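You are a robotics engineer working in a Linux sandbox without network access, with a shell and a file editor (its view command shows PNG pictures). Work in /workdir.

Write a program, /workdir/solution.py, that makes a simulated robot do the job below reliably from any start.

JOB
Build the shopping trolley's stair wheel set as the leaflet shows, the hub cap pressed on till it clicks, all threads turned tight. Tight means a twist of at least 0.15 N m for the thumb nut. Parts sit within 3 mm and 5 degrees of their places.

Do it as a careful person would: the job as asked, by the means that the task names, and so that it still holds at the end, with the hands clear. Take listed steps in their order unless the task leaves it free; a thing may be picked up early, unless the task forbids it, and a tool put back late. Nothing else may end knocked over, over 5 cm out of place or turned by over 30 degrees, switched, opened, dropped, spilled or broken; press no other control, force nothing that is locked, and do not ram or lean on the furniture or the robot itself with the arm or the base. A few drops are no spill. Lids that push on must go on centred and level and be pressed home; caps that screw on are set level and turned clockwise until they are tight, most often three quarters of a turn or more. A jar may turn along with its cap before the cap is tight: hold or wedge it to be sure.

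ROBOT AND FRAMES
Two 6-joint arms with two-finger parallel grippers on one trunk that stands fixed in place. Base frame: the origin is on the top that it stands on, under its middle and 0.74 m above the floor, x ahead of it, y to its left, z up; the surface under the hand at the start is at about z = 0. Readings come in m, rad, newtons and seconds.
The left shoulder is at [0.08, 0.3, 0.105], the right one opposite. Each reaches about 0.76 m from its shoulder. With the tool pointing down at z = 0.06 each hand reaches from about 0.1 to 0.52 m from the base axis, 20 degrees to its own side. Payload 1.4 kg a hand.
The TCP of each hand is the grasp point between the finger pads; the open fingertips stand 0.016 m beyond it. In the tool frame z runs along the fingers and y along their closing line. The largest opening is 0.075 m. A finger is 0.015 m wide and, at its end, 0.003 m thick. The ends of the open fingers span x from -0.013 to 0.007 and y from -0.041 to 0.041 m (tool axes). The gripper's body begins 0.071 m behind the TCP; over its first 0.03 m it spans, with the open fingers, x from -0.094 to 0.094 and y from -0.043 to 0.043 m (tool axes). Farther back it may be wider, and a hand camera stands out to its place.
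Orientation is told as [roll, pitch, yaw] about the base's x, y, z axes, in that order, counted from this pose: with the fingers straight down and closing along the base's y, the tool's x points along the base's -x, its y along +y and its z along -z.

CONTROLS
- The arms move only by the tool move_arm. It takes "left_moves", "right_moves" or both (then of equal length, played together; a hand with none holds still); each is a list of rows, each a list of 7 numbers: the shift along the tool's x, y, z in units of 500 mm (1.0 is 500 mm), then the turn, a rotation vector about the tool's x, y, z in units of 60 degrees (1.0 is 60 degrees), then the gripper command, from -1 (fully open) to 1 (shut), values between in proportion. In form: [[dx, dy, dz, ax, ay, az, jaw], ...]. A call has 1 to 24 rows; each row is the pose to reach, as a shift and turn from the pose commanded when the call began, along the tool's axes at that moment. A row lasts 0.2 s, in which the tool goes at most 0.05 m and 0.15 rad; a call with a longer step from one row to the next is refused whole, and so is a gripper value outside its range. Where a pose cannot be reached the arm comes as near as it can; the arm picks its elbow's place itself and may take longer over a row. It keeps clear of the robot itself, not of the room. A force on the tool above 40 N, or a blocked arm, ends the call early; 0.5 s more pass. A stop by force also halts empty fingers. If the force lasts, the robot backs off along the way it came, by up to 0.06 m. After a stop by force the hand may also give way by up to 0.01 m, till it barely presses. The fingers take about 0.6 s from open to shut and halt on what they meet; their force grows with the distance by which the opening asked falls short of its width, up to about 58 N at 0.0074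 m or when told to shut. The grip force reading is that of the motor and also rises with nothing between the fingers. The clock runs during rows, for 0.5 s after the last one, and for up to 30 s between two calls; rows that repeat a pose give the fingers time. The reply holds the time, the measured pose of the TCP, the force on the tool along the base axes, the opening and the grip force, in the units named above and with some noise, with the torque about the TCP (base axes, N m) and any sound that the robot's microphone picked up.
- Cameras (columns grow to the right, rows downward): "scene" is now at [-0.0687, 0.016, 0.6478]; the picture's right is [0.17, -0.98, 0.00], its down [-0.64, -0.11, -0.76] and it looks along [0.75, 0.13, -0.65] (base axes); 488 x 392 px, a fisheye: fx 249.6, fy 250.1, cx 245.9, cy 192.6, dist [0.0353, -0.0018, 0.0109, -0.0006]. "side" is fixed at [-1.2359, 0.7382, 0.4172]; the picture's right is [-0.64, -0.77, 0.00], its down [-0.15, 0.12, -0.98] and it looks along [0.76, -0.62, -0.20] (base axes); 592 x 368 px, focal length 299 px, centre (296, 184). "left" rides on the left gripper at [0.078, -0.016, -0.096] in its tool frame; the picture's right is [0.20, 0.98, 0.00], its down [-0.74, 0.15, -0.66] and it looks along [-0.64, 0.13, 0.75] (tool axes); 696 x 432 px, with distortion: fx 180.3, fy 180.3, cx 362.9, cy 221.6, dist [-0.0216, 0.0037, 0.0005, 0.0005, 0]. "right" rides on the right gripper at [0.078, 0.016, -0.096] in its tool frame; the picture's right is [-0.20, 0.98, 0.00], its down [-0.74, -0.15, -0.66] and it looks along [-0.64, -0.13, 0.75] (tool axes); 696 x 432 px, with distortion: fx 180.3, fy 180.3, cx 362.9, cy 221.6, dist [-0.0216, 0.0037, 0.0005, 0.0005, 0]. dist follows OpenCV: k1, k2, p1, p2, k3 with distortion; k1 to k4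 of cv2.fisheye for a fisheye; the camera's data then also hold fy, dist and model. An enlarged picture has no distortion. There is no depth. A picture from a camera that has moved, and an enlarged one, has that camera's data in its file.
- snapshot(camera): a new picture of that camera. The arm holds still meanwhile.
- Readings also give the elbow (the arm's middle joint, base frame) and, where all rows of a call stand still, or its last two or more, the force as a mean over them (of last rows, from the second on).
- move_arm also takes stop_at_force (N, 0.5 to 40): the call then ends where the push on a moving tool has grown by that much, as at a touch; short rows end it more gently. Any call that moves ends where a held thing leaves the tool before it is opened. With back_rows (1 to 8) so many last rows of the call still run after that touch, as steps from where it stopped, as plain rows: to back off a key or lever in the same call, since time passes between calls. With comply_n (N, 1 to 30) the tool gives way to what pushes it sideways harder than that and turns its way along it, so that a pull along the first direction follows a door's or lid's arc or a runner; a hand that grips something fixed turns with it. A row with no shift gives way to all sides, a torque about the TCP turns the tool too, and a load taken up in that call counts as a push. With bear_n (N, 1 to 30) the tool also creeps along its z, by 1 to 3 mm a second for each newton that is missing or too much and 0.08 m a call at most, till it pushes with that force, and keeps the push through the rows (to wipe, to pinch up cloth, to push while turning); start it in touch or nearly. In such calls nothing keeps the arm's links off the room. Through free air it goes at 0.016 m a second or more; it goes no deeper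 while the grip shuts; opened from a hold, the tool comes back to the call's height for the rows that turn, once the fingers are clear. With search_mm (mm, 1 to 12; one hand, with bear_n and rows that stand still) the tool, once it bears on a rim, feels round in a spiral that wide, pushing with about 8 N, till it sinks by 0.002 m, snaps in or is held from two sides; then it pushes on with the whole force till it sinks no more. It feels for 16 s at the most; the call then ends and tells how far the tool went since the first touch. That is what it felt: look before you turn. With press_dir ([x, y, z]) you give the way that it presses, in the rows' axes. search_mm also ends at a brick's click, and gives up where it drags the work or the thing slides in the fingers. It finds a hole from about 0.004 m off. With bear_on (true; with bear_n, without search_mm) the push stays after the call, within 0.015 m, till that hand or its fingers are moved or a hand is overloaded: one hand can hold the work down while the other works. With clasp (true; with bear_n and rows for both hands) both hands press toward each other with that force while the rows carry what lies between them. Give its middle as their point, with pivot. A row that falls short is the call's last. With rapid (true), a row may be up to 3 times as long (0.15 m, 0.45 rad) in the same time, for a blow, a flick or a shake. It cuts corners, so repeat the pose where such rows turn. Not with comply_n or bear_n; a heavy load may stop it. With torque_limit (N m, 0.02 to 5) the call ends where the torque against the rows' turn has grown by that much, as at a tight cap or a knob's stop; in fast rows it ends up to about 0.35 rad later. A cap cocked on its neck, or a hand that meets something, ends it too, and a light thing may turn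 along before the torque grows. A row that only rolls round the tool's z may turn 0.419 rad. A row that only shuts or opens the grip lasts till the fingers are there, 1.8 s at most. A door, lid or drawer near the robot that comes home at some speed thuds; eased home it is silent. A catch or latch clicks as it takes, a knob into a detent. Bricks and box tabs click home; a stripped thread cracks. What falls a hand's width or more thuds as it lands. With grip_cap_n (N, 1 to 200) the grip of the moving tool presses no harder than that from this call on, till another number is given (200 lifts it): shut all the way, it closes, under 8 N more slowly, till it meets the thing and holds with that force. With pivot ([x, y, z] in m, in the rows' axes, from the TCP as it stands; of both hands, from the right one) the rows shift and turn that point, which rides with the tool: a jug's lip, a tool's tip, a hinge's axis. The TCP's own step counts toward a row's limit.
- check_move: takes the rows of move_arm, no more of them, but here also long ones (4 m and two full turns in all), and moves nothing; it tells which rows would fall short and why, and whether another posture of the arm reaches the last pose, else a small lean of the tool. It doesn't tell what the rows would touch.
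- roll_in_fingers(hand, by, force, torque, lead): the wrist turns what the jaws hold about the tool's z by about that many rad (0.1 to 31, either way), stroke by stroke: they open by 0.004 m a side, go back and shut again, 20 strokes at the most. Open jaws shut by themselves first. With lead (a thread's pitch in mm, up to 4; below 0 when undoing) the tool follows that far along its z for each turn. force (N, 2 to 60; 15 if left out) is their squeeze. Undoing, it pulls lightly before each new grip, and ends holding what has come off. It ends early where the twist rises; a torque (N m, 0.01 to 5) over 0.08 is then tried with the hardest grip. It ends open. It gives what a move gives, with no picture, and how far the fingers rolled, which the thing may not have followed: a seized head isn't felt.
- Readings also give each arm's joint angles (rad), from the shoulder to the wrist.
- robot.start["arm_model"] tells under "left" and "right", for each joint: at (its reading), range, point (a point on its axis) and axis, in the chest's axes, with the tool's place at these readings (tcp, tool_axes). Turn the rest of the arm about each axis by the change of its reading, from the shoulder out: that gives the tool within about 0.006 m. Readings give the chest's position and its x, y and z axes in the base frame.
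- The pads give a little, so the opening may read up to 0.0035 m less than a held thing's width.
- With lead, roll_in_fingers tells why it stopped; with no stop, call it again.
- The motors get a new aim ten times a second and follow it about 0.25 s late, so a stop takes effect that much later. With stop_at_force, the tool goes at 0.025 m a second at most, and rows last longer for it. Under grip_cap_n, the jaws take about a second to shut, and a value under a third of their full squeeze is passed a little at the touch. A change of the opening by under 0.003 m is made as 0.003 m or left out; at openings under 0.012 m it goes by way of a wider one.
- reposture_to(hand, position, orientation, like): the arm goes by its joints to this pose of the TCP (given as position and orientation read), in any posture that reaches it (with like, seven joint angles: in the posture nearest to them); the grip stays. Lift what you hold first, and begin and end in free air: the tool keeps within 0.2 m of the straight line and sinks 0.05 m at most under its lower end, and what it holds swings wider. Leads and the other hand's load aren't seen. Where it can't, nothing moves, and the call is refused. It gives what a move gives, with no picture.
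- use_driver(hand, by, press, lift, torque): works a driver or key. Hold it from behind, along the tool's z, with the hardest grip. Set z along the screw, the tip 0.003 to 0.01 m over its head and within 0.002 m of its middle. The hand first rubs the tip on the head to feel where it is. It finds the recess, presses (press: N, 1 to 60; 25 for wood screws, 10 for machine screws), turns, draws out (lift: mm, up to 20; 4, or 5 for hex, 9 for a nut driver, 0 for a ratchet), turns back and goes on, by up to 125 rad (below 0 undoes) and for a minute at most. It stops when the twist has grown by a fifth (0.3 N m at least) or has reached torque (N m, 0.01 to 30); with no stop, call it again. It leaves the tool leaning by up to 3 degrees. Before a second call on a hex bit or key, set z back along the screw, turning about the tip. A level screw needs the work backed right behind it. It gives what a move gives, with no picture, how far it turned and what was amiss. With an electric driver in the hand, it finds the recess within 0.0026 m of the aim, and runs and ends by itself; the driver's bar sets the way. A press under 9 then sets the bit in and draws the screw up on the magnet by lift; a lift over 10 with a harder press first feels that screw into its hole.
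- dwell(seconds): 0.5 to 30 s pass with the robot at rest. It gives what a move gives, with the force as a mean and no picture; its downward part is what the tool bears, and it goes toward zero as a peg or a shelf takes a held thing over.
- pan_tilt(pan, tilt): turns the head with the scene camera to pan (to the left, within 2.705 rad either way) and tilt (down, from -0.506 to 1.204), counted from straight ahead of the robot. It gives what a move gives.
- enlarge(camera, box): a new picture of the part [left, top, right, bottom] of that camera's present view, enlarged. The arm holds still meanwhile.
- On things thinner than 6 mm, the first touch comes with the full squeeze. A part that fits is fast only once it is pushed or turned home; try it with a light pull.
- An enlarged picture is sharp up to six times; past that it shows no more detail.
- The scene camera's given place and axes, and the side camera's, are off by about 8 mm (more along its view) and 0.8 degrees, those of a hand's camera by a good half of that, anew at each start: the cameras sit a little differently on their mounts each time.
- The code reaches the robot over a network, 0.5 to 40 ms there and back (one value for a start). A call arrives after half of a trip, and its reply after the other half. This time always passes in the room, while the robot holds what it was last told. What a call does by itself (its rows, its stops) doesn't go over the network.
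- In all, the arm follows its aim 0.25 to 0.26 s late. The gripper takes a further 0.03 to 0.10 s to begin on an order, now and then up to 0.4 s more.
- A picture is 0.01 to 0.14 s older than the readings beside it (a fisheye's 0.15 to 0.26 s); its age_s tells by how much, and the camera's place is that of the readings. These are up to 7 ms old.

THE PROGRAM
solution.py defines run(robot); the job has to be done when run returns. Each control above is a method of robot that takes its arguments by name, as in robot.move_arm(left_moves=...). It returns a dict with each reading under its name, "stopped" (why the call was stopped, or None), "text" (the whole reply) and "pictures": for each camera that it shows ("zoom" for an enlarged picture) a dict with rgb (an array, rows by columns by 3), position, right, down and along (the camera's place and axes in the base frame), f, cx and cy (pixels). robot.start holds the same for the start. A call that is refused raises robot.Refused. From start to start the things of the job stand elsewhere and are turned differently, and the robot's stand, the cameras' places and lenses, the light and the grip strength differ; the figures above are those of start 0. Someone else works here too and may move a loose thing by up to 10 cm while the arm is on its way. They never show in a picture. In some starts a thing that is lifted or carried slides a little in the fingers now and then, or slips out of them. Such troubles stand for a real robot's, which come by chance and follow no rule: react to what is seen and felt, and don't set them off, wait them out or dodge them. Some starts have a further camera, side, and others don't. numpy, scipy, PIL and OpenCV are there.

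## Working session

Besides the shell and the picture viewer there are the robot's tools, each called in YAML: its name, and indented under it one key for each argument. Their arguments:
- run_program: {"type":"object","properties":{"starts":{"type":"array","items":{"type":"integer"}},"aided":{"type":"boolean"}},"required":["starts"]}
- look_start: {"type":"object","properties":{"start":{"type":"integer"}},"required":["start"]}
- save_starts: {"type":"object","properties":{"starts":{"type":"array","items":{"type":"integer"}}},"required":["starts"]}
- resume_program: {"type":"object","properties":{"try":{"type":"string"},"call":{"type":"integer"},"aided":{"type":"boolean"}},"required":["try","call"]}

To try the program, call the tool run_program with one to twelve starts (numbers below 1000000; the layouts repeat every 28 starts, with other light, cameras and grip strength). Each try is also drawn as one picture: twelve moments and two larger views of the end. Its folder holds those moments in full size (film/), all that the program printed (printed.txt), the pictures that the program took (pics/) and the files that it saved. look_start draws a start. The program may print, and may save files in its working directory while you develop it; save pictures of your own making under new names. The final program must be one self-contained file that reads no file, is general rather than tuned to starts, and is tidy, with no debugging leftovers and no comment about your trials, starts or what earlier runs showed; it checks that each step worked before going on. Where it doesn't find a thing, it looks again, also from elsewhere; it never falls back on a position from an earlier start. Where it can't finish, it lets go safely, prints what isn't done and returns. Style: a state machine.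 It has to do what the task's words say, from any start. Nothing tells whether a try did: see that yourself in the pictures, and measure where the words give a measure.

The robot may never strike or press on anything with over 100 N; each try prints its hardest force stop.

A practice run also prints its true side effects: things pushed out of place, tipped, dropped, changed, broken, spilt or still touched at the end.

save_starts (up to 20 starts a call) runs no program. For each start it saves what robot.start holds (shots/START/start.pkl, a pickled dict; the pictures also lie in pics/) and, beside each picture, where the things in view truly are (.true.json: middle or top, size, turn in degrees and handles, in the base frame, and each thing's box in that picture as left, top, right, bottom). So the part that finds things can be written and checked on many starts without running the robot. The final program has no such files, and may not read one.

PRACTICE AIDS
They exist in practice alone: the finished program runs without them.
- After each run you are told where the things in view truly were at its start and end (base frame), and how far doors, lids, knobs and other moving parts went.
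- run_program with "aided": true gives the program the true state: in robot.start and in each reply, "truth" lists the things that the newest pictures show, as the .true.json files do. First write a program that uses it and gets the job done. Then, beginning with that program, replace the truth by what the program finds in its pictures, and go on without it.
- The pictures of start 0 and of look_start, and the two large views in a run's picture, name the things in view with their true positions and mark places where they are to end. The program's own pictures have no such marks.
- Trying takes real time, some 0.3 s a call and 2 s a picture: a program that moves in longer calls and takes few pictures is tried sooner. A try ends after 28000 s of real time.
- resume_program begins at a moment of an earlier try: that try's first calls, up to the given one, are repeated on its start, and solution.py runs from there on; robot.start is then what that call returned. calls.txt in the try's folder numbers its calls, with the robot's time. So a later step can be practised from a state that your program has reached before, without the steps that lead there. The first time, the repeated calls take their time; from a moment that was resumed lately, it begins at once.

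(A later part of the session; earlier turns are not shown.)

```bash
cd /workdir && cat src/60_bench* src/25_things*
```

```text
# ---------------------------------------------------------------------------------------------
# What is known of the table, how it is measured, and where the hands can go
# ---------------------------------------------------------------------------------------------

TURNS = (0, 0.3, -0.3, 0.6, -0.6, 0.9, -0.9, 1.2, -1.2, 1.5, -1.5)
LEANS = np.array([0, 6, 12, 18, 24, 30, 36]) * DEG
PIN_RANGE = 160.0, 390.0    # from the arm's base: here the hand can turn freely over a pin


def grip_pose(thing, yaw, lean=0.0):
    """The tool's pose for taking a thing."""
    half = (thing.kind.height - thing.kind.tips) / 2
    pinch = carry(thing.pose, (0, 0, thing.kind.tips + half * np.cos(lean) + 6.5 * np.sin(lean)))
    return tool_pose(pinch, yaw, lean) @ frame((-0.5, 0, half - Fingers.tip))


class Bench:
    """One arm does the work; the other, the helper, holds the set while nuts are tightened."""

    def __init__(self, robot):
        self.rig = Rig(robot)
        self.arm, self.helper = self.rig.arms
        self.axle = None        # the axle plate, with all that is on it
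        self.loose = []         # the other parts
        self.pegs = []          # the bare pegs of the board
        self.part = None        # the part that is being worked on
        self.seat = None        # its place, in the axle plate's frame
        self.held = None        # its pose in the tool's frame
        self.bias = None        # by how much the camera misjudges its height there
        self.yaw = 0.0          # the hand's yaw over the seat
        self.pressed = None     # the nut on which the helper presses

    @property
    def in_hand(self):
        return self.held is not None and self.part in self.loose

    def missing(self):
        """The kinds of which not all parts are known."""
        known = [thing.kind for thing in self.loose + [self.axle] + self.axle.carried]
        return [kind for kind in LEAFLET if known.count(kind) < len(kind.seats)]

    def obstacles(self, *but):
        """The shapes of all that stands on the table, but for some things."""
        things = [thing for thing in self.loose + [self.axle] if thing not in but]
        pegs = self.pegs + [level(thing.pose) for thing in things
                            if thing.kind.stand and thing.pose[2, 3] > 6]
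        return [piece for thing in things for piece in thing.placed] + [(PEG, peg) for peg in pegs]

    # -- seeing

    def hiders(self, picture, thing):
        """All that may stand between the camera and a thing."""
        pieces = list(picture.fingers)
        if self.in_hand:
            self.part.pose = picture.tool @ self.held
        if self.pressed:
            pieces.append((Fingers(0), self.helper.tool))
        return pieces + [piece for other in self.loose + [self.axle]
                         if other is not thing and apart(other.pose, thing.pose) < 200
                         for piece in other.placed]

    def sight(self, thing, slack):
        """Measures a thing that stands within slack mm of its known place. Gives the picture, or
        None if the thing is not there."""
        turn = 0 if thing.kind.round else np.clip(slack / 2, 1.5, 20)
        picture = self.arm.look(extent(thing.placed), slack + 4)
        hiders = self.hiders(picture, thing)
        sag = max(0.0, norm(picture.tool[:2, 3] - self.arm.base) - 380) / 30
        fits = [fit([picture], thing.body, along_sight(thing.pose, picture.eye, stand)
                    if thing.kind.stand else level(thing.pose),
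                    six_of(slack + sag, 0.4 + sag, 0.3 + sag / 5, turn + 0.01),
                    six_of(slack, 0, 0, turn), hiders=hiders) for stand in {thing.kind.stand, 0}]
        found = max(fits, key=lambda one: one.match + 0.005 * one.pose[2, 3])
        if found.match < 0.55 or found.count < 15:
            return None
        thing.pose = found.pose
        return picture

    def sight_axle(self, slack):
        """Measures the axle plate, and looks farther if it has been moved."""
        start = self.axle.pose
        picture = self.sight(self.axle, slack) or self.sight(self.axle, 35)
        for shift in product((0, -70, 70), repeat=2):
            if picture:
                return picture
            self.axle.pose = frame((*shift, 0)) @ start
            picture = self.sight(self.axle, 45) and self.sight(self.axle, 4)
        if picture:
            return picture
        self.axle.pose = start
        raise Trouble("the axle plate is not to be seen")

    def sight_seated(self, part):
        """Measures how a part sits on the axle plate. Tells whether it is there."""
        axle, picture = self.axle, self.sight_axle(4)
        rest = Thing(axle.kind, axle.pose, [other for other in axle.carried if other is not part])
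        play = 0.2 if part.kind is THUMB_NUT else 0.6
        guess = axle.pose @ raised(self.seat, part.pose[2, 3] - self.seat[2, 3])
        found = fit([picture], part.body, guess,
                    six_of(play, 2, play, 0.01 if part.kind.round else 0.5), six_of(play, 6, 0, 0),
                    hiders=self.hiders(picture, axle) + rest.placed)
        if found.match > 0.5:
            part.pose = inv(axle.pose) @ found.pose
        log("SITS", part.kind.name, six(inv(self.seat) @ part.pose), truth_of(self, part))
        return found.match > 0.5

    def fit_held(self, picture, held, sliding):
        """Fits the part in the fingers: near a pose, or free to have slid from it."""
        spread = [3, 0.5, 3, 0.7, 5, 2] if sliding else [1, 0.5, 0.15, 0.5, 1.5, 2]
        turns = np.array([DEG, DEG, 1e-4 if self.part.kind.round else DEG])
        found = fit([picture], self.part.body, picture.tool @ held, np.r_[1, 1, 1, turns] * spread,
                    [5, 0, 7, 0, 0, 0] if sliding else [3, 2, 0, 0, 0, 0],
                    pivot=picture.tool @ frame((0, 0, 10)), hiders=self.hiders(picture, self.part))
        return found._replace(pose=inv(picture.tool) @ found.pose)

    def sight_held(self):
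        """Measures how the part lies in the fingers. Right after the grip its height is known, so
        that tells the bias of a free fit, by which later slides are measured."""
        arm, kind = self.arm, self.part.kind
        if abs(arm.opening - kind.width + 1) > 4:
            raise Trouble(f"the {kind.name} is not in the fingers")
        picture = arm.look(extent(placed(kind.body, arm.tool @ self.held)), 10)
        firm, free = (self.fit_held(picture, self.held, sliding) for sliding in (False, True))
        bias = np.clip(firm.pose[2, 3] - free.pose[2, 3], -2, 2) if self.bias is None else self.bias
        slide = free.pose[2, 3] + bias - self.held[2, 3]
        if free.match > firm.match + 0.1 or (abs(slide) > 0.9 and free.match > firm.match - 0.02):
            log("SLID", slide, six(inv(self.held) @ free.pose))
            firm = self.fit_held(picture, raised(free.pose, bias), False)
        if firm.match < 0.5:
            raise Trouble(f"the {kind.name} does not lie in the fingers as it should")
        self.held, self.bias = firm.pose, bias
        log("held", six(self.held), "bias %.1f" % bias)

    def add_sighting(self, arm, thing, slack, leeway):
        """Improves an arm's calibration by one view of a thing. Tells whether it saw the thing."""
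        picture = arm.look(extent(thing.placed), slack + 10)
        found = recognise(picture, thing, slack)
        if found:
            arm.sightings.append(Sighting(arm.joints, picture.read, thing,
                                          inv(picture.camera) @ found.pose, found.doubt))
            arm.calibrate_joints(leeway)
        return bool(found)

    def foot(self):
        """How far the held part's foot is off its seat's axis, and its height."""
        lack = inv(self.on_axis(0) @ self.held) @ self.arm.tool @ self.held
        turn = 0 if self.part.kind.round else abs(heading(lack[:, 0])) * Star.arm
        log("foot", six(lack), "push %.1f" % self.arm.push)
        return norm(lack[:2, 3]) + 0.5 * turn, lack[2, 3]

    # -- planning

    def has_room(self, pose, width, rise):
        """Whether the hand, opened for this width, can sink to a pose from rise mm above it."""
        arm = self.arm
        hand = carry(pose, Fingers(width + 18).hull())
        if (hand[:, 2].min() < 1.5 or inside(self.obstacles(self.part), hand, 3).any()
                or not arm.reaches(pose) or not arm.reaches(raised(pose, rise))):
            return False
        inward = frame(np.r_[8 * (arm.base - pose[:2, 3]) / norm(arm.base - pose[:2, 3]), -6])
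        return arm.accepts([arm.aloft(pose), raised(pose, rise), pose, inward @ pose])

    def way_out(self):
        """The shift that draws the part out from under the wheels of the set."""
        outline, shift = extent(self.part.placed)[:, :2], np.zeros(2)
        hubs = [(self.axle.pose @ wheel.pose)[:2, 3] for wheel in self.axle.carried
                if wheel.kind is TROLLEY_WHEEL]
        for hub in 3 * hubs:
            away = self.part.pose[:2, 3] + shift - hub
            lack = WHEEL.radius + 5 - norm(outline + shift - hub, axis=1).min()
            shift += max(lack, 0) * away / norm(away)
        return shift

    def seat_pose(self, held, yaw, height):
        """The tool's pose that holds the part upright over its seat, its foot at this height."""
        kind = self.part.kind
        mouth = self.axle.pose @ raised(self.seat, kind.entry - self.seat[2, 3])
        upright = level(mouth, mouth[2, 3] + height - kind.entry)
        lack = yaw - heading(-(upright @ inv(held))[:, 0])
        if not kind.round:
            lack = THIRD * np.round(lack / THIRD)
        return upright @ frame(spin=(0, 0, lack)) @ inv(held)

    def on_axis(self, height):
        return self.seat_pose(self.held, self.yaw, height)

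    def plan_seating(self, held):
        """The hand's yaw for putting on a part that it holds so; None if there is none."""
        kind, height = self.part.kind, self.seat[2, 3]
        for turn in TURNS if kind.round else (0, 1.0, -1.0):
            yaw = self.arm.bearing(self.axle.pose @ self.seat) + turn
            if self.has_room(self.seat_pose(held, yaw, height), kind.width, kind.entry + 8 - height):
                return yaw
        return None

    def plan_grip(self):
        """The hand's yaw and lean for taking the part; None if there is no room."""
        part = self.part
        for lean, turn in product(LEANS, TURNS):
            yaw = self.arm.bearing(part.pose) + turn
            pose = grip_pose(part, yaw, lean)
            if self.has_room(pose, part.kind.width, 35) and (
                    part.kind.round or self.plan_seating(inv(pose) @ part.pose) is not None):
                return yaw, lean
        return None

    def plan_stroke(self):
        """The yaws at which the longest clockwise stroke round the seat's pin starts and ends."""
        bearing, runs = self.arm.bearing(self.axle.pose @ self.seat), [[]]
        for yaw in bearing + np.linspace(1.55, -1.55, 11):
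            pose = self.seat_pose(self.held, yaw, self.seat[2, 3] - 2)
            if self.arm.reaches(raised(pose, 20)) and self.arm.accepts([raised(pose, 20), pose]):
                runs[-1].append(yaw)
            else:
                runs.append([])
        longest = max(runs, key=len)
        log("stroke range", np.array(longest) - bearing)
        if len(longest) < 3:
            raise Trouble("there is no room to turn the nut")
        return longest[0], longest[-1]

    def plan_place(self, nuts):
        """The pose nearest to its own at which the axle plate's pins are all in easy reach. If
        nuts are given, one of them is to point at the helper: that one is given with the pose."""
        hub, radius = self.axle.pose[:2, 3], Star.arm + (WHEEL.radius if self.axle.carried else Star.tip)
        shifts = np.arange(-80, 81, 8.0)
        x, y, turn = np.array(list(product(shifts, shifts, np.linspace(-2.4, 2.4, 49)))).T
        poses = frame(np.c_[x, y, 0 * x]) @ self.axle.pose @ frame(spin=np.outer(turn, (0, 0, 1)))
        hubs, pins = poses[:, :2, 3], (poses[:, None] @ np.array(AXLES))[..., :2, 3]
        reach = norm(pins - self.arm.base, axis=2)
        awkward = np.maximum(PIN_RANGE[0] - reach, 0) + np.maximum(reach - PIN_RANGE[1], 0)
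        others = KDTree(extent(self.obstacles(self.axle))[:, :2])
        crowded = np.maximum(radius + 6 - others.query(hubs)[0],
                             WHEEL.radius + 6 - others.query(pins)[0].min(1)).clip(0)
        cost = norm(hubs - hub, axis=1) + 12 * np.abs(turn) + 20 * crowded
        plans = [] if nuts else [(cost + 4 * awkward.max(1), None)]
        for nut in nuts:
            pin = int(np.argmin([apart(nut.pose, axle) for axle in AXLES]))
            askew = np.abs(wrapped(heading((pins[:, pin] - hubs).T)
                                   - heading((self.helper.base - hubs).T)))
            plans.append((cost + 4 * np.delete(awkward, pin, 1).max(1)
                          + 400 * np.maximum(askew - 0.2, 0), nut))
        cost, nut = min(plans, key=lambda plan: plan[0].min())
        return level(poses[cost.argmin()]), nut

    def pressing_pose(self, nut):
        """The pose in which the helper's shut fingers touch the top of a nut. They come in flat and
        on edge, to leave the other hand room."""
        top = self.axle.pose @ raised(nut.pose, NUT.height)
        leaning = tool_pose(top[:3, 3], self.helper.bearing(top), 52 * DEG)
        rolled = min((leaning @ frame(spin=(0, 0, roll)) for roll in (-np.pi / 2, np.pi / 2)),
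                     key=lambda pose: pose[0, 0])
        return rolled @ frame((-1.5, 2.8 * np.sign(rolled[2, 1]), -Fingers.tip))


# ---------------------------------------------------------------------------------------------
# The parts of the kit
# ---------------------------------------------------------------------------------------------

# Colours against the table's, as logarithms: lightness, red to green and blue to green; then how
# far each may differ.
BARE = (-0.2, 0.0, 0.0), (0.5, 0.06, 0.06)
BLACK = (-1.08, 0.15, -0.1), (0.35, 0.14, 0.14)
DARK = (-0.75, 0.13, -0.08), (0.7, 0.07, 0.08)
GREY = (0.12, 0.12, -0.07), (0.4, 0.06, 0.06)
WHITE = (0.2, 0.15, -0.11), (0.5, 0.08, 0.08)
RED = (-0.79, 0.89, -0.02), (0.5, 0.25, 0.25)
BRASS = (-0.66, 0.49, -0.97), (0.5, 0.22, 0.3)


@dataclass(eq=False)
class Kind:
    """A sort of part. Its own frame lies in the middle of its foot."""
    name: str
    colour: tuple
    body: list
    seats: list         # where such parts belong, in the axle plate's frame
    entry: float = 0.0  # the height at which the foot meets what it is put on
    width: float = 0.0  # where the fingers take it
    tips: float = 0.0   # the height of the fingertips above its foot then
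    stand: float = 0.0  # the height of its foot as the kit is laid out
    round: bool = True

    @property
    def height(self):
        return max(place[2, 3] + shape.height for shape, place in self.body)

    @property
    def radius(self):
        return self.body[0][0].radius


def on_pins(height):
    return [raised(axle, height) for axle in AXLES]


AXLE_PLATE = Kind("axle plate", BLACK,
                  [(Star(), HOME), (SPIGOT, HOME)] + [(PIN, axle) for axle in AXLES], [HOME],
                  width=16, tips=9, round=False)
SPACER_TUBE = Kind("spacer tube", WHITE, [(SPACER, HOME)], [raised(HOME, 7)], 19, 24, 24, stand=12)
BRASS_BUSH = Kind("brass bush", BRASS, [(BUSH, HOME)], on_pins(7), 64, 13.5, 26, stand=12)
TROLLEY_WHEEL = Kind("wheel", DARK, [(WHEEL, HOME)], on_pins(7), 49, 26, 31.5)
OUTER_PLATE = Kind("outer plate", RED, [(Star(4.4), HOME), (BOSS, HOME)], [raised(HOME, 49)], 64,
                   26, 9, round=False)
THUMB_NUT = Kind("thumb nut", BLACK, [(NUT, HOME)], on_pins(56), 64, 26, 5.5)
HUB_CAP = Kind("hub cap", GREY, [(CAP, HOME)], [raised(HOME, 56)], 68, 34, 3.5)
LEAFLET = [AXLE_PLATE, SPACER_TUBE, BRASS_BUSH, TROLLEY_WHEEL, OUTER_PLATE, THUMB_NUT, HUB_CAP]


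@dataclass(eq=False)
class Thing:
    """A part at its last known pose. The axle plate carries the parts that were put on it."""
    kind: Kind
    pose: np.ndarray
    carried: list = field(default_factory=list)
    tight: bool = False

    @property
    def body(self):
        return self.kind.body + [piece for part in self.carried for piece in part.placed]

    @property
    def placed(self):
        return placed(self.body, self.pose)


def overlap(one, other):
    """Whether two things stand too near each other to be both real."""
    small, large = sorted((one.kind.radius, other.kind.radius))
    return apart(one.pose, other.pose) < max(25, large + small / 2)


def extent(body):
    """Points that enclose a body."""
    return np.concatenate([carry(place, ring(shape.radius, height, 12)[0])
                           if isinstance(shape, Lathe) else carry(place, shape.outline[0])
                           for shape, place in body for height in (0, shape.height)])
```

```bash
cd /workdir && cat src/40_arm* src/10_head*
```

```text
# ---------------------------------------------------------------------------------------------
# The robot
# ---------------------------------------------------------------------------------------------

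class Rig:
    """The robot, with its latest readings and its cameras."""

    def __init__(self, robot):
        self.robot, self.readings = robot, robot.start
        self.lenses = {name: dict(data, size=np.array(np.shape(data["rgb"])[1::-1]), rgb=None)
                       for name, data in robot.start["pictures"].items()}
        self.arms = [Arm(self, hand) for hand in ("left", "right")]

    def call(self, control, **arguments):
        try:
            reply = getattr(self.robot, control)(**arguments)
        except self.robot.Refused as refusal:
            raise Trouble(f"{control} was refused: {refusal}") from refusal
        if "left_position" in reply:
            self.readings = reply
        if reply.get("stopped"):    # a stop sets both aims to where the hands are
            for arm in self.arms:
                arm.aim = arm.read
        return reply

    def enlarge(self, camera, directions):
        """An enlarged picture that takes in these directions (camera axes), as far as it can."""
        lens = self.lenses[camera]
        aside = norm(directions[:, :2], axis=1, keepdims=True) + 1e-9
        angle = np.minimum(np.arctan2(aside, directions[:, 2:]), 1.15)
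        radius = angle if lens.get("model") == "fisheye" else np.tan(angle)
        radius = radius * (1 + lens["dist"][0] * radius ** 2 + lens["dist"][1] * radius ** 4)
        pixels = directions[:, :2] / aside * radius * lens["f"] + (lens["cx"], lens["cy"])
        low, high = np.clip([pixels.min(0), pixels.max(0)], 0, lens["size"])
        shape = lens["size"] if camera != "scene" else np.full(2, lens["size"].min())
        half = shape / 2 * np.clip(((high - low) / shape).max(), 1 / 6, 1)
        middle = np.clip((low + high) / 2, half, lens["size"] - half)
        box = [int(round(value)) for value in np.r_[middle - half, middle + half]]
        return self.call("enlarge", camera=camera, box=box)["pictures"]["zoom"]

    def scan(self):
        """Pictures of the head camera that cover the table between them."""
        pictures = []
        for pan, tilt in [(1.3, 0.78), (0.65, 0.78), (0, 0.78), (-0.65, 0.78), (-1.3, 0.78),
                          (-0.9, 1.13), (0, 1.13), (0.9, 1.13)]:
            self.call("pan_tilt", pan=pan, tilt=tilt)
            data = self.enlarge("scene", np.array([(-0.34, 0, 1), (0.34, 0, 1)]))
            pictures.append(Picture(data, camera_frame(data)))
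        return pictures


Sighting = namedtuple("Sighting", "joints read thing seen doubt")
Sighting.__doc__ = """A thing on the table as the hand's camera saw it, for the calibration."""


class Arm:
    """One arm. Poses are true ones, unless named 'read': as the motors tell them."""
    USED = [0, 1, 3, 4, 5, 6]
    STIFFNESS = np.array([80, 80, 80, 10, 10, 6.5])     # N m per rad
    OPEN = 75.0
    CRUISE = 128.0
    # The errors: six joint offsets, the base's tilt about x and y, the shoulder's sag with reach,
    # and an offset of the tool.
    ERROR_MEAN = np.r_[np.zeros(7), -0.9 * DEG, np.zeros(7)]
    ERROR_SPREAD = np.r_[np.array([2.5, 2, 3, 3, 3, 3, 0.4, 0.4, 0.3]) * DEG, 1, 1, 1,
                         np.full(3, 0.25 * DEG)]
    START_SPREAD = np.array([4, 8, 4])      # they nearly cancel at the place where the tool starts

    def __init__(self, rig, hand):
        self.rig, self.hand = rig, hand
        start = rig.readings
        model, chest = start["arm_model"][hand], np.eye(4)
        chest[:3, :3] = np.array(start["chest axes"]).T
        chest[:3, 3] = 1000 * np.array(start["chest position"])
        self.zero = np.array(model["at"])[self.USED]
        self.limits = np.array(model["range"])[self.USED].T
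        self.points = carry(chest, 1000 * np.array(model["point"])[self.USED])
        self.axes = np.array(model["axis"])[self.USED] @ chest[:3, :3].T
        self.axes /= norm(self.axes, axis=1, keepdims=True)
        self.tool_at_zero = chest @ frame(1000 * np.array(model["tcp"]), Rotation.from_matrix(
            np.array(model["tool_axes"]).T).as_rotvec())
        self.base = self.points[0, :2]
        self.read_mount = inv(self.read) @ camera_frame(start["pictures"][hand])
        self.mount = self.read_mount
        self.error, self.sightings = self.ERROR_MEAN, []
        self.mounted = self.calibrated = False
        self.aim, self.asked_opening = self.read, self.OPEN

    # -- readings

    def reading(self, name):
        return np.array(self.rig.readings[f"{self.hand}_{name}"], float)

    @property
    def read(self):
        spin = Rotation.from_euler("xyz", self.reading("orientation")).as_rotvec()
        return frame(1000 * self.reading("position"), spin) @ FINGERS_DOWN

    @property
    def joints(self):
        return self.reading("joint angles")[self.USED]

    @property
    def opening(self):
        return 1000 * float(self.reading("gripper_width"))

    @property
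    def tool(self):
        return self.correction(self.joints) @ self.read

    @property
    def push(self):
        """How hard the tool presses down. It grows by about 0.8 N for each mm that the aim sinks
        under a tool that is held up."""
        return self.reading("wrist_force")[2]

    @property
    def twist(self):
        """How hard the tool turns clockwise, friction included."""
        return self.reading("ft_torque")[2]

    # -- kinematics

    def chain(self, joints):
        """The tool's frame, and the frames of the links."""
        turns = frame(spin=self.axes * (joints - self.zero)[:, None])
        turns[:, :3, 3] = self.points - np.einsum("kij,kj->ki", turns[:, :3, :3], self.points)
        links = [HOME]
        for turn in turns:
            links.append(links[-1] @ turn)
        return links[-1] @ self.tool_at_zero, np.array(links[:-1])

    def correction(self, joints, error=None):
        """What turns the read pose into the true one, at these joint angles."""
        error = self.error if error is None else error
        read = self.chain(joints)[0]
        bent = joints + error[:6]
        bent[1] += error[8] * (norm(read[:2, 3] - self.base) - 280) / 100
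        foot = frame(self.points[0])
        return (foot @ frame(spin=(error[6], error[7], 0)) @ inv(foot) @ self.chain(bent)[0]
                @ offset(error[9:]) @ inv(read))

    def slopes(self, joints):
        """The tool's frame, and how it shifts and turns with each joint."""
        tool, links = self.chain(joints)
        axes = np.einsum("kij,kj->ki", links[:, :3, :3], self.axes)
        points = np.einsum("kij,kj->ki", links[:, :3, :3], self.points) + links[:, :3, 3]
        return tool, np.cross(axes, tool[:3, 3] - points), axes

    def solve(self, read, joints=None):
        """The joint angles that come nearest to a read pose, and by how many mm they miss it."""
        if joints is None:
            joints = np.array([heading(read[:2, 3] - self.base) * self.axes[0, 2],
                               0.3, 1.6, 1.2, np.pi / 2, 0])
        for _ in range(40):
            tool, shifts, turns = self.slopes(joints)
            miss = np.r_[read[:3, 3] - tool[:3, 3], 200 * offset_of(read @ inv(tool))[3:]]
            if norm(miss) < 0.02:
                break
            slope = np.c_[shifts, 200 * turns].T
            change = np.linalg.solve(slope.T @ slope + 20 * np.eye(6), slope.T @ miss)
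            change *= min(1, 0.5 / np.abs(change).max())
            joints = np.clip(joints + change, self.limits[0] + 0.03, self.limits[1] - 0.03)
        return joints, norm(miss)

    def read_for(self, pose):
        """The read pose at which the tool truly stands at this pose, with its joint angles and
        by how much they miss."""
        read, joints = pose, None
        for _ in range(3):
            joints, miss = self.solve(read, joints)
            read = inv(self.correction(joints)) @ pose
        return read, joints, miss

    def bearing_down(self, pose, force, moment=(0, 0, 0)):
        """The aim with which the soft joints, held at this pose, exert this force (N) and this
        moment (N m)."""
        read, joints, _ = self.read_for(pose)
        tool, shifts, turns = self.slopes(joints)
        bent = joints + (shifts @ force / 1000 + turns @ moment) / self.STIFFNESS
        return self.chain(bent)[0] @ inv(tool) @ read

    def reaches(self, pose):
        _, joints, miss = self.read_for(pose)
        return miss < 0.5 and joints[2] > 0.45

    def accepts(self, poses):
        """Asks the robot whether the arm gets to these poses without meeting the robot itself."""
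        rows = self.rows_for([self.read_for(pose)[0] for pose in poses])
        return "every row" in self.rig.call("check_move", **{f"{self.hand}_moves": rows})["text"]

    def bearing(self, pose):
        return heading(pose[:2, 3] - self.base)

    # -- moving

    def rows_for(self, reads):
        units = np.r_[[500] * 3, [np.pi / 3] * 3]
        jaw = float(np.clip(1 - 2 * self.asked_opening / self.OPEN, -1, 1))
        return [[*(offset_of(inv(self.aim) @ read) / units).round(7).tolist(), jaw]
                for read in reads]

    def play(self, reads, **options):
        """Runs through read poses, one a row."""
        for first in range(0, len(reads), 24):
            part = reads[first:first + 24]
            reply = self.rig.call("move_arm", **{f"{self.hand}_moves": self.rows_for(part)},
                                  **options)
            self.aim = part[-1]
            if reply["stopped"] or "out of reach" in reply["text"]:
                self.aim = self.read
                raise Trouble(f"the {self.hand} arm stopped short: {reply['stopped'] or 'reach'}")
        return reply

    @staticmethod
    def paced(way, pace):
        """Rows along a way of poses, at most pace mm apart, starting and ending gently."""
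        steps = [offset_of(inv(a) @ b) for a, b in zip(way, way[1:])]
        marks = np.cumsum([0] + [max(norm(s[:3]) / pace, norm(s[3:]) / 0.11, 1e-6) for s in steps])
        count = int(np.ceil(1.25 * marks[-1]))
        share = np.arange(1, count + 1) / count
        share -= 0.25 * np.sin(2 * np.pi * share) / (2 * np.pi)
        places = np.interp(share * marks[-1], marks, np.arange(len(way)))
        legs = np.minimum(places.astype(int), len(way) - 2)
        return [between(way[leg], way[leg + 1], place - leg) for leg, place in zip(legs, places)]

    def move(self, pose, pace=20.0, **options):
        """Goes straight to a pose."""
        read = self.read_for(pose)[0]
        return self.play(self.paced([self.aim, read], pace) + [read], **options)

    def aloft(self, pose):
        """The pose at cruising height above this one, leaning outward if the reach needs it."""
        high = raised(pose, max(0.0, self.CRUISE - pose[2, 3]))
        outward = (pose[:2, 3] - self.base) / norm(pose[:2, 3] - self.base)
        for lean in np.arange(0, 50, 4) * DEG:
            leaning = high.copy()
            leaning[:3, :3] = (frame(spin=lean * np.cross((*outward, 0), (0, 0, 1))) @ high)[:3, :3]
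            if self.reaches(leaning):
                return leaning
        return high

    def lookout(self, place):
        """A pose near the arm's base from which the hand's camera sees a place."""
        distance = norm(place[:2] - self.base)
        out = np.clip(distance - 30, 180, 320)
        lean = max(0.0, np.arctan2(distance - out + 80, 224) - 28 * DEG)
        return self.aloft(frame((*self.base, 0), (0, 0, heading(place[:2] - self.base)))
                          @ tool_pose((out, 0, self.CRUISE), 0, lean))

    def travel(self, goal):
        """Rises to cruising height, goes over by the joints and sinks to the goal."""
        first, last = (self.read_for(self.aloft(end))[1]
                       for end in (self.correction(self.joints) @ self.aim, goal))
        way = [self.aloft(self.correction(joints) @ self.chain(joints)[0])
               for joints in np.linspace(first, last, 2 + int(4 * np.abs(last - first).max()))]
        reads = [self.read_for(pose)[0] for pose in way + [goal]]
        self.play(self.paced([self.aim] + reads, 30.0) + reads[-1:])
        if norm(self.tool[:3, 3] - goal[:3, 3]) > 12:
            raise Trouble(f"the {self.hand} hand did not get to its place")

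    def nudge(self, pose, gain=1.0, sink=0.0):
        """Shifts the aim by what the tool still lacks to a pose, since soft joints trail it, and
        lowers it by sink."""
        read, wanted = self.read, inv(self.correction(self.joints)) @ pose
        aim = raised(self.aim @ offset(gain * offset_of(inv(read) @ wanted)), -sink)
        return self.play(self.paced([self.aim, aim], 6.0) + [aim])

    def settle(self, pose, within=0.5, tries=6):
        """Nudges the tool in free air until it stands at a pose."""
        for _ in range(tries):
            lack = pose[:3, 3] - self.tool[:3, 3]
            turn = norm(offset_of(inv(self.tool) @ pose)[3:])
            if norm(lack[:2]) < within and abs(lack[2]) < 1.5 * within and turn < 0.5 * DEG:
                break
            self.nudge(pose, 0.9)

    def relieve(self):
        """Takes the push off the tool."""
        for _ in range(2):
            self.play(self.paced([self.aim, self.read], 8.0) + [self.read])

    def press(self, pose, force):
        """Bears down with this force on what holds the tool at a pose."""
        aim = self.bearing_down(pose, (0, 0, -force))
        return self.play(self.paced([self.aim, aim], 6.0) + [aim])

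    def rise(self, height):
        self.move(raised(self.tool, height), 10.0)

    def park(self, inward=0.0):
        """Draws the hand back and up, swung by this angle toward the other arm."""
        bearing = -inward * np.sign(self.base[1])
        self.travel(frame((*self.base, 0), (0, 0, bearing)) @ tool_pose((320, 0, 340), 0, 65 * DEG))

    def jaws(self, opening, **options):
        self.asked_opening = opening
        return self.play([self.aim], **options)

    # -- seeing

    def look(self, points, border=6.0):
        """An enlarged picture of these points and of the border round them."""
        local = carry(inv(self.tool @ self.mount), points)
        corners = border * np.array([(-1, -1, 0), (-1, 1, 0), (1, -1, 0), (1, 1, 0)])
        data = self.rig.enlarge(self.hand, (local[:, None] + corners).reshape(-1, 3))
        read = camera_frame(data) @ inv(self.read_mount)
        picture = Picture(data, self.correction(self.joints) @ read @ self.mount)
        picture.read, picture.tool = read, picture.camera @ inv(self.mount)
        picture.fingers = [(Fingers(self.opening), picture.tool)]
        return picture

    def calibrate_mount(self):
        """Finds where the camera truly sits, from the open fingers. Tells whether it did."""
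        picture = self.look(carry(self.tool, [(7, y, z) for y in (-55, 55) for z in (15, -30)]), 10)
        picture.camera = self.read_mount
        found = fit([picture], [(Fingers(self.opening), HOME)], HOME,
                    [8, 8, 8, 0.3 * DEG, 0.3 * DEG, 0.3 * DEG], [12, 12, 16, 0, 0, 0],
                    pivot=self.read_mount)
        if found.match < 0.6:
            return False
        self.mount = inv(found.pose) @ self.read_mount
        return True

    def calibrate_joints(self, leeway):
        """Fits the arm's errors so that all sightings of a thing show it at one place on the
        table, within about leeway mm of where it was thought to be."""
        play = np.diag(np.square(np.r_[0.35, 0.35, 0.3, np.array([0.15, 0.15, 0.1]) * DEG]))
        weights = [inv(np.linalg.cholesky(one.doubt + play)) for one in self.sightings]
        things = list({id(one.thing): one.thing for one in self.sightings}.values())
        groups = [[id(thing) for thing in things].index(id(one.thing)) for one in self.sightings]
        count = len(self.error)

        def poses(values):
            return [thing.pose @ frame((x, y, 0), (0, 0, yaw * DEG))
                    for thing, (x, y, yaw) in zip(things, values[count:].reshape(-1, 3))]

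        def misses(values):
            error, places = self.ERROR_MEAN + values[:count] * self.ERROR_SPREAD, poses(values)
            at_start = self.correction(self.zero, error) @ self.tool_at_zero - self.tool_at_zero
            return np.concatenate([values[:count], values[count:] / leeway,
                                   at_start[:3, 3] / self.START_SPREAD] + [
                weight @ offset_of(inv(places[group]) @ self.correction(one.joints, error)
                                   @ one.read @ self.mount @ one.seen)
                for one, weight, group in zip(self.sightings, weights, groups)])

        start = np.r_[(self.error - self.ERROR_MEAN) / self.ERROR_SPREAD, np.zeros(3 * len(things))]
        result = least_squares(misses, start, loss="soft_l1", f_scale=3, max_nfev=15)
        self.error = self.ERROR_MEAN + result.x[:count] * self.ERROR_SPREAD
        for thing, pose in zip(things, poses(result.x)):
            thing.pose = pose
        log("calibration", np.sqrt(np.mean(result.fun[len(start):] ** 2)), self.error[:9] / DEG)


"""Builds the shopping trolley's stair wheel set.

Order of the leaflet: spacer tube, three bushes, three wheels, outer plate, three thumb nuts and
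the hub cap, all onto the axle plate, which stays where it lies.

The head camera finds the parts. A hand's camera then calibrates its arm on them and measures, by
fitting edge models, both the part in the fingers and the place that it goes to.

Lengths are in mm and angles in rad. A frame is a 4 x 4 matrix.
"""
from collections import namedtuple
from dataclasses import dataclass, field
from itertools import product

import cv2
import numpy as np
from numpy.linalg import inv, norm
from scipy.ndimage import gaussian_filter1d, maximum_filter
from scipy.optimize import least_squares
from scipy.spatial import KDTree
from scipy.spatial.transform import Rotation

DEG = np.pi / 180
THIRD = 2 * np.pi / 3


class Trouble(Exception):
    """A step did not work out."""


# ---------------------------------------------------------------------------------------------
# Frames
# ---------------------------------------------------------------------------------------------

def frame(shift=(0, 0, 0), spin=(0, 0, 0)):
    """The frame, or stack of frames, with this shift and this rotation vector."""
    shift, spin = np.broadcast_arrays(np.array(shift, float), np.array(spin, float))
    result = np.tile(np.eye(4), shift.shape[:-1] + (1, 1))
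    result[..., :3, :3] = Rotation.from_rotvec(spin.copy()).as_matrix()
    result[..., :3, 3] = shift
    return result


def offset(step):
    """The frame of six numbers: shift and rotation vector."""
    step = np.asarray(step, float)
    return frame(step[..., :3], step[..., 3:])


def offset_of(pose):
    return np.r_[pose[:3, 3], Rotation.from_matrix(pose[:3, :3]).as_rotvec()]


def carry(pose, points):
    """Points, given in a frame, in that frame's parent."""
    return np.asarray(points, float) @ pose[:3, :3].T + pose[:3, 3]


def raised(pose, height):
    return frame((0, 0, height)) @ pose


def between(start, end, share):
    """The frame that lies this share of the straight way from start to end."""
    return start @ offset(share * offset_of(inv(start) @ end))


def heading(vector):
    return np.arctan2(vector[1], vector[0])


def wrapped(angle, period=2 * np.pi):
    return (angle + period / 2) % period - period / 2


def tilt_of(pose):
    return np.arccos(np.clip(pose[2, 2], -1, 1))


def level(pose, height=0.0):
    """The pose set upright at this height."""
    return frame((pose[0, 3], pose[1, 3], height), (0, 0, heading(pose[:, 0])))


def apart(one, other):
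    """The distance of two frames, seen from above."""
    return norm(one[:2, 3] - other[:2, 3])


FINGERS_DOWN = frame(spin=(0, np.pi, 0))


def tool_pose(place, yaw, lean=0.0):
    """The tool pointing down, its camera looking toward yaw, its fingers leaning that way."""
    return frame(place, (0, 0, yaw)) @ frame(spin=(0, -lean, 0)) @ FINGERS_DOWN
```

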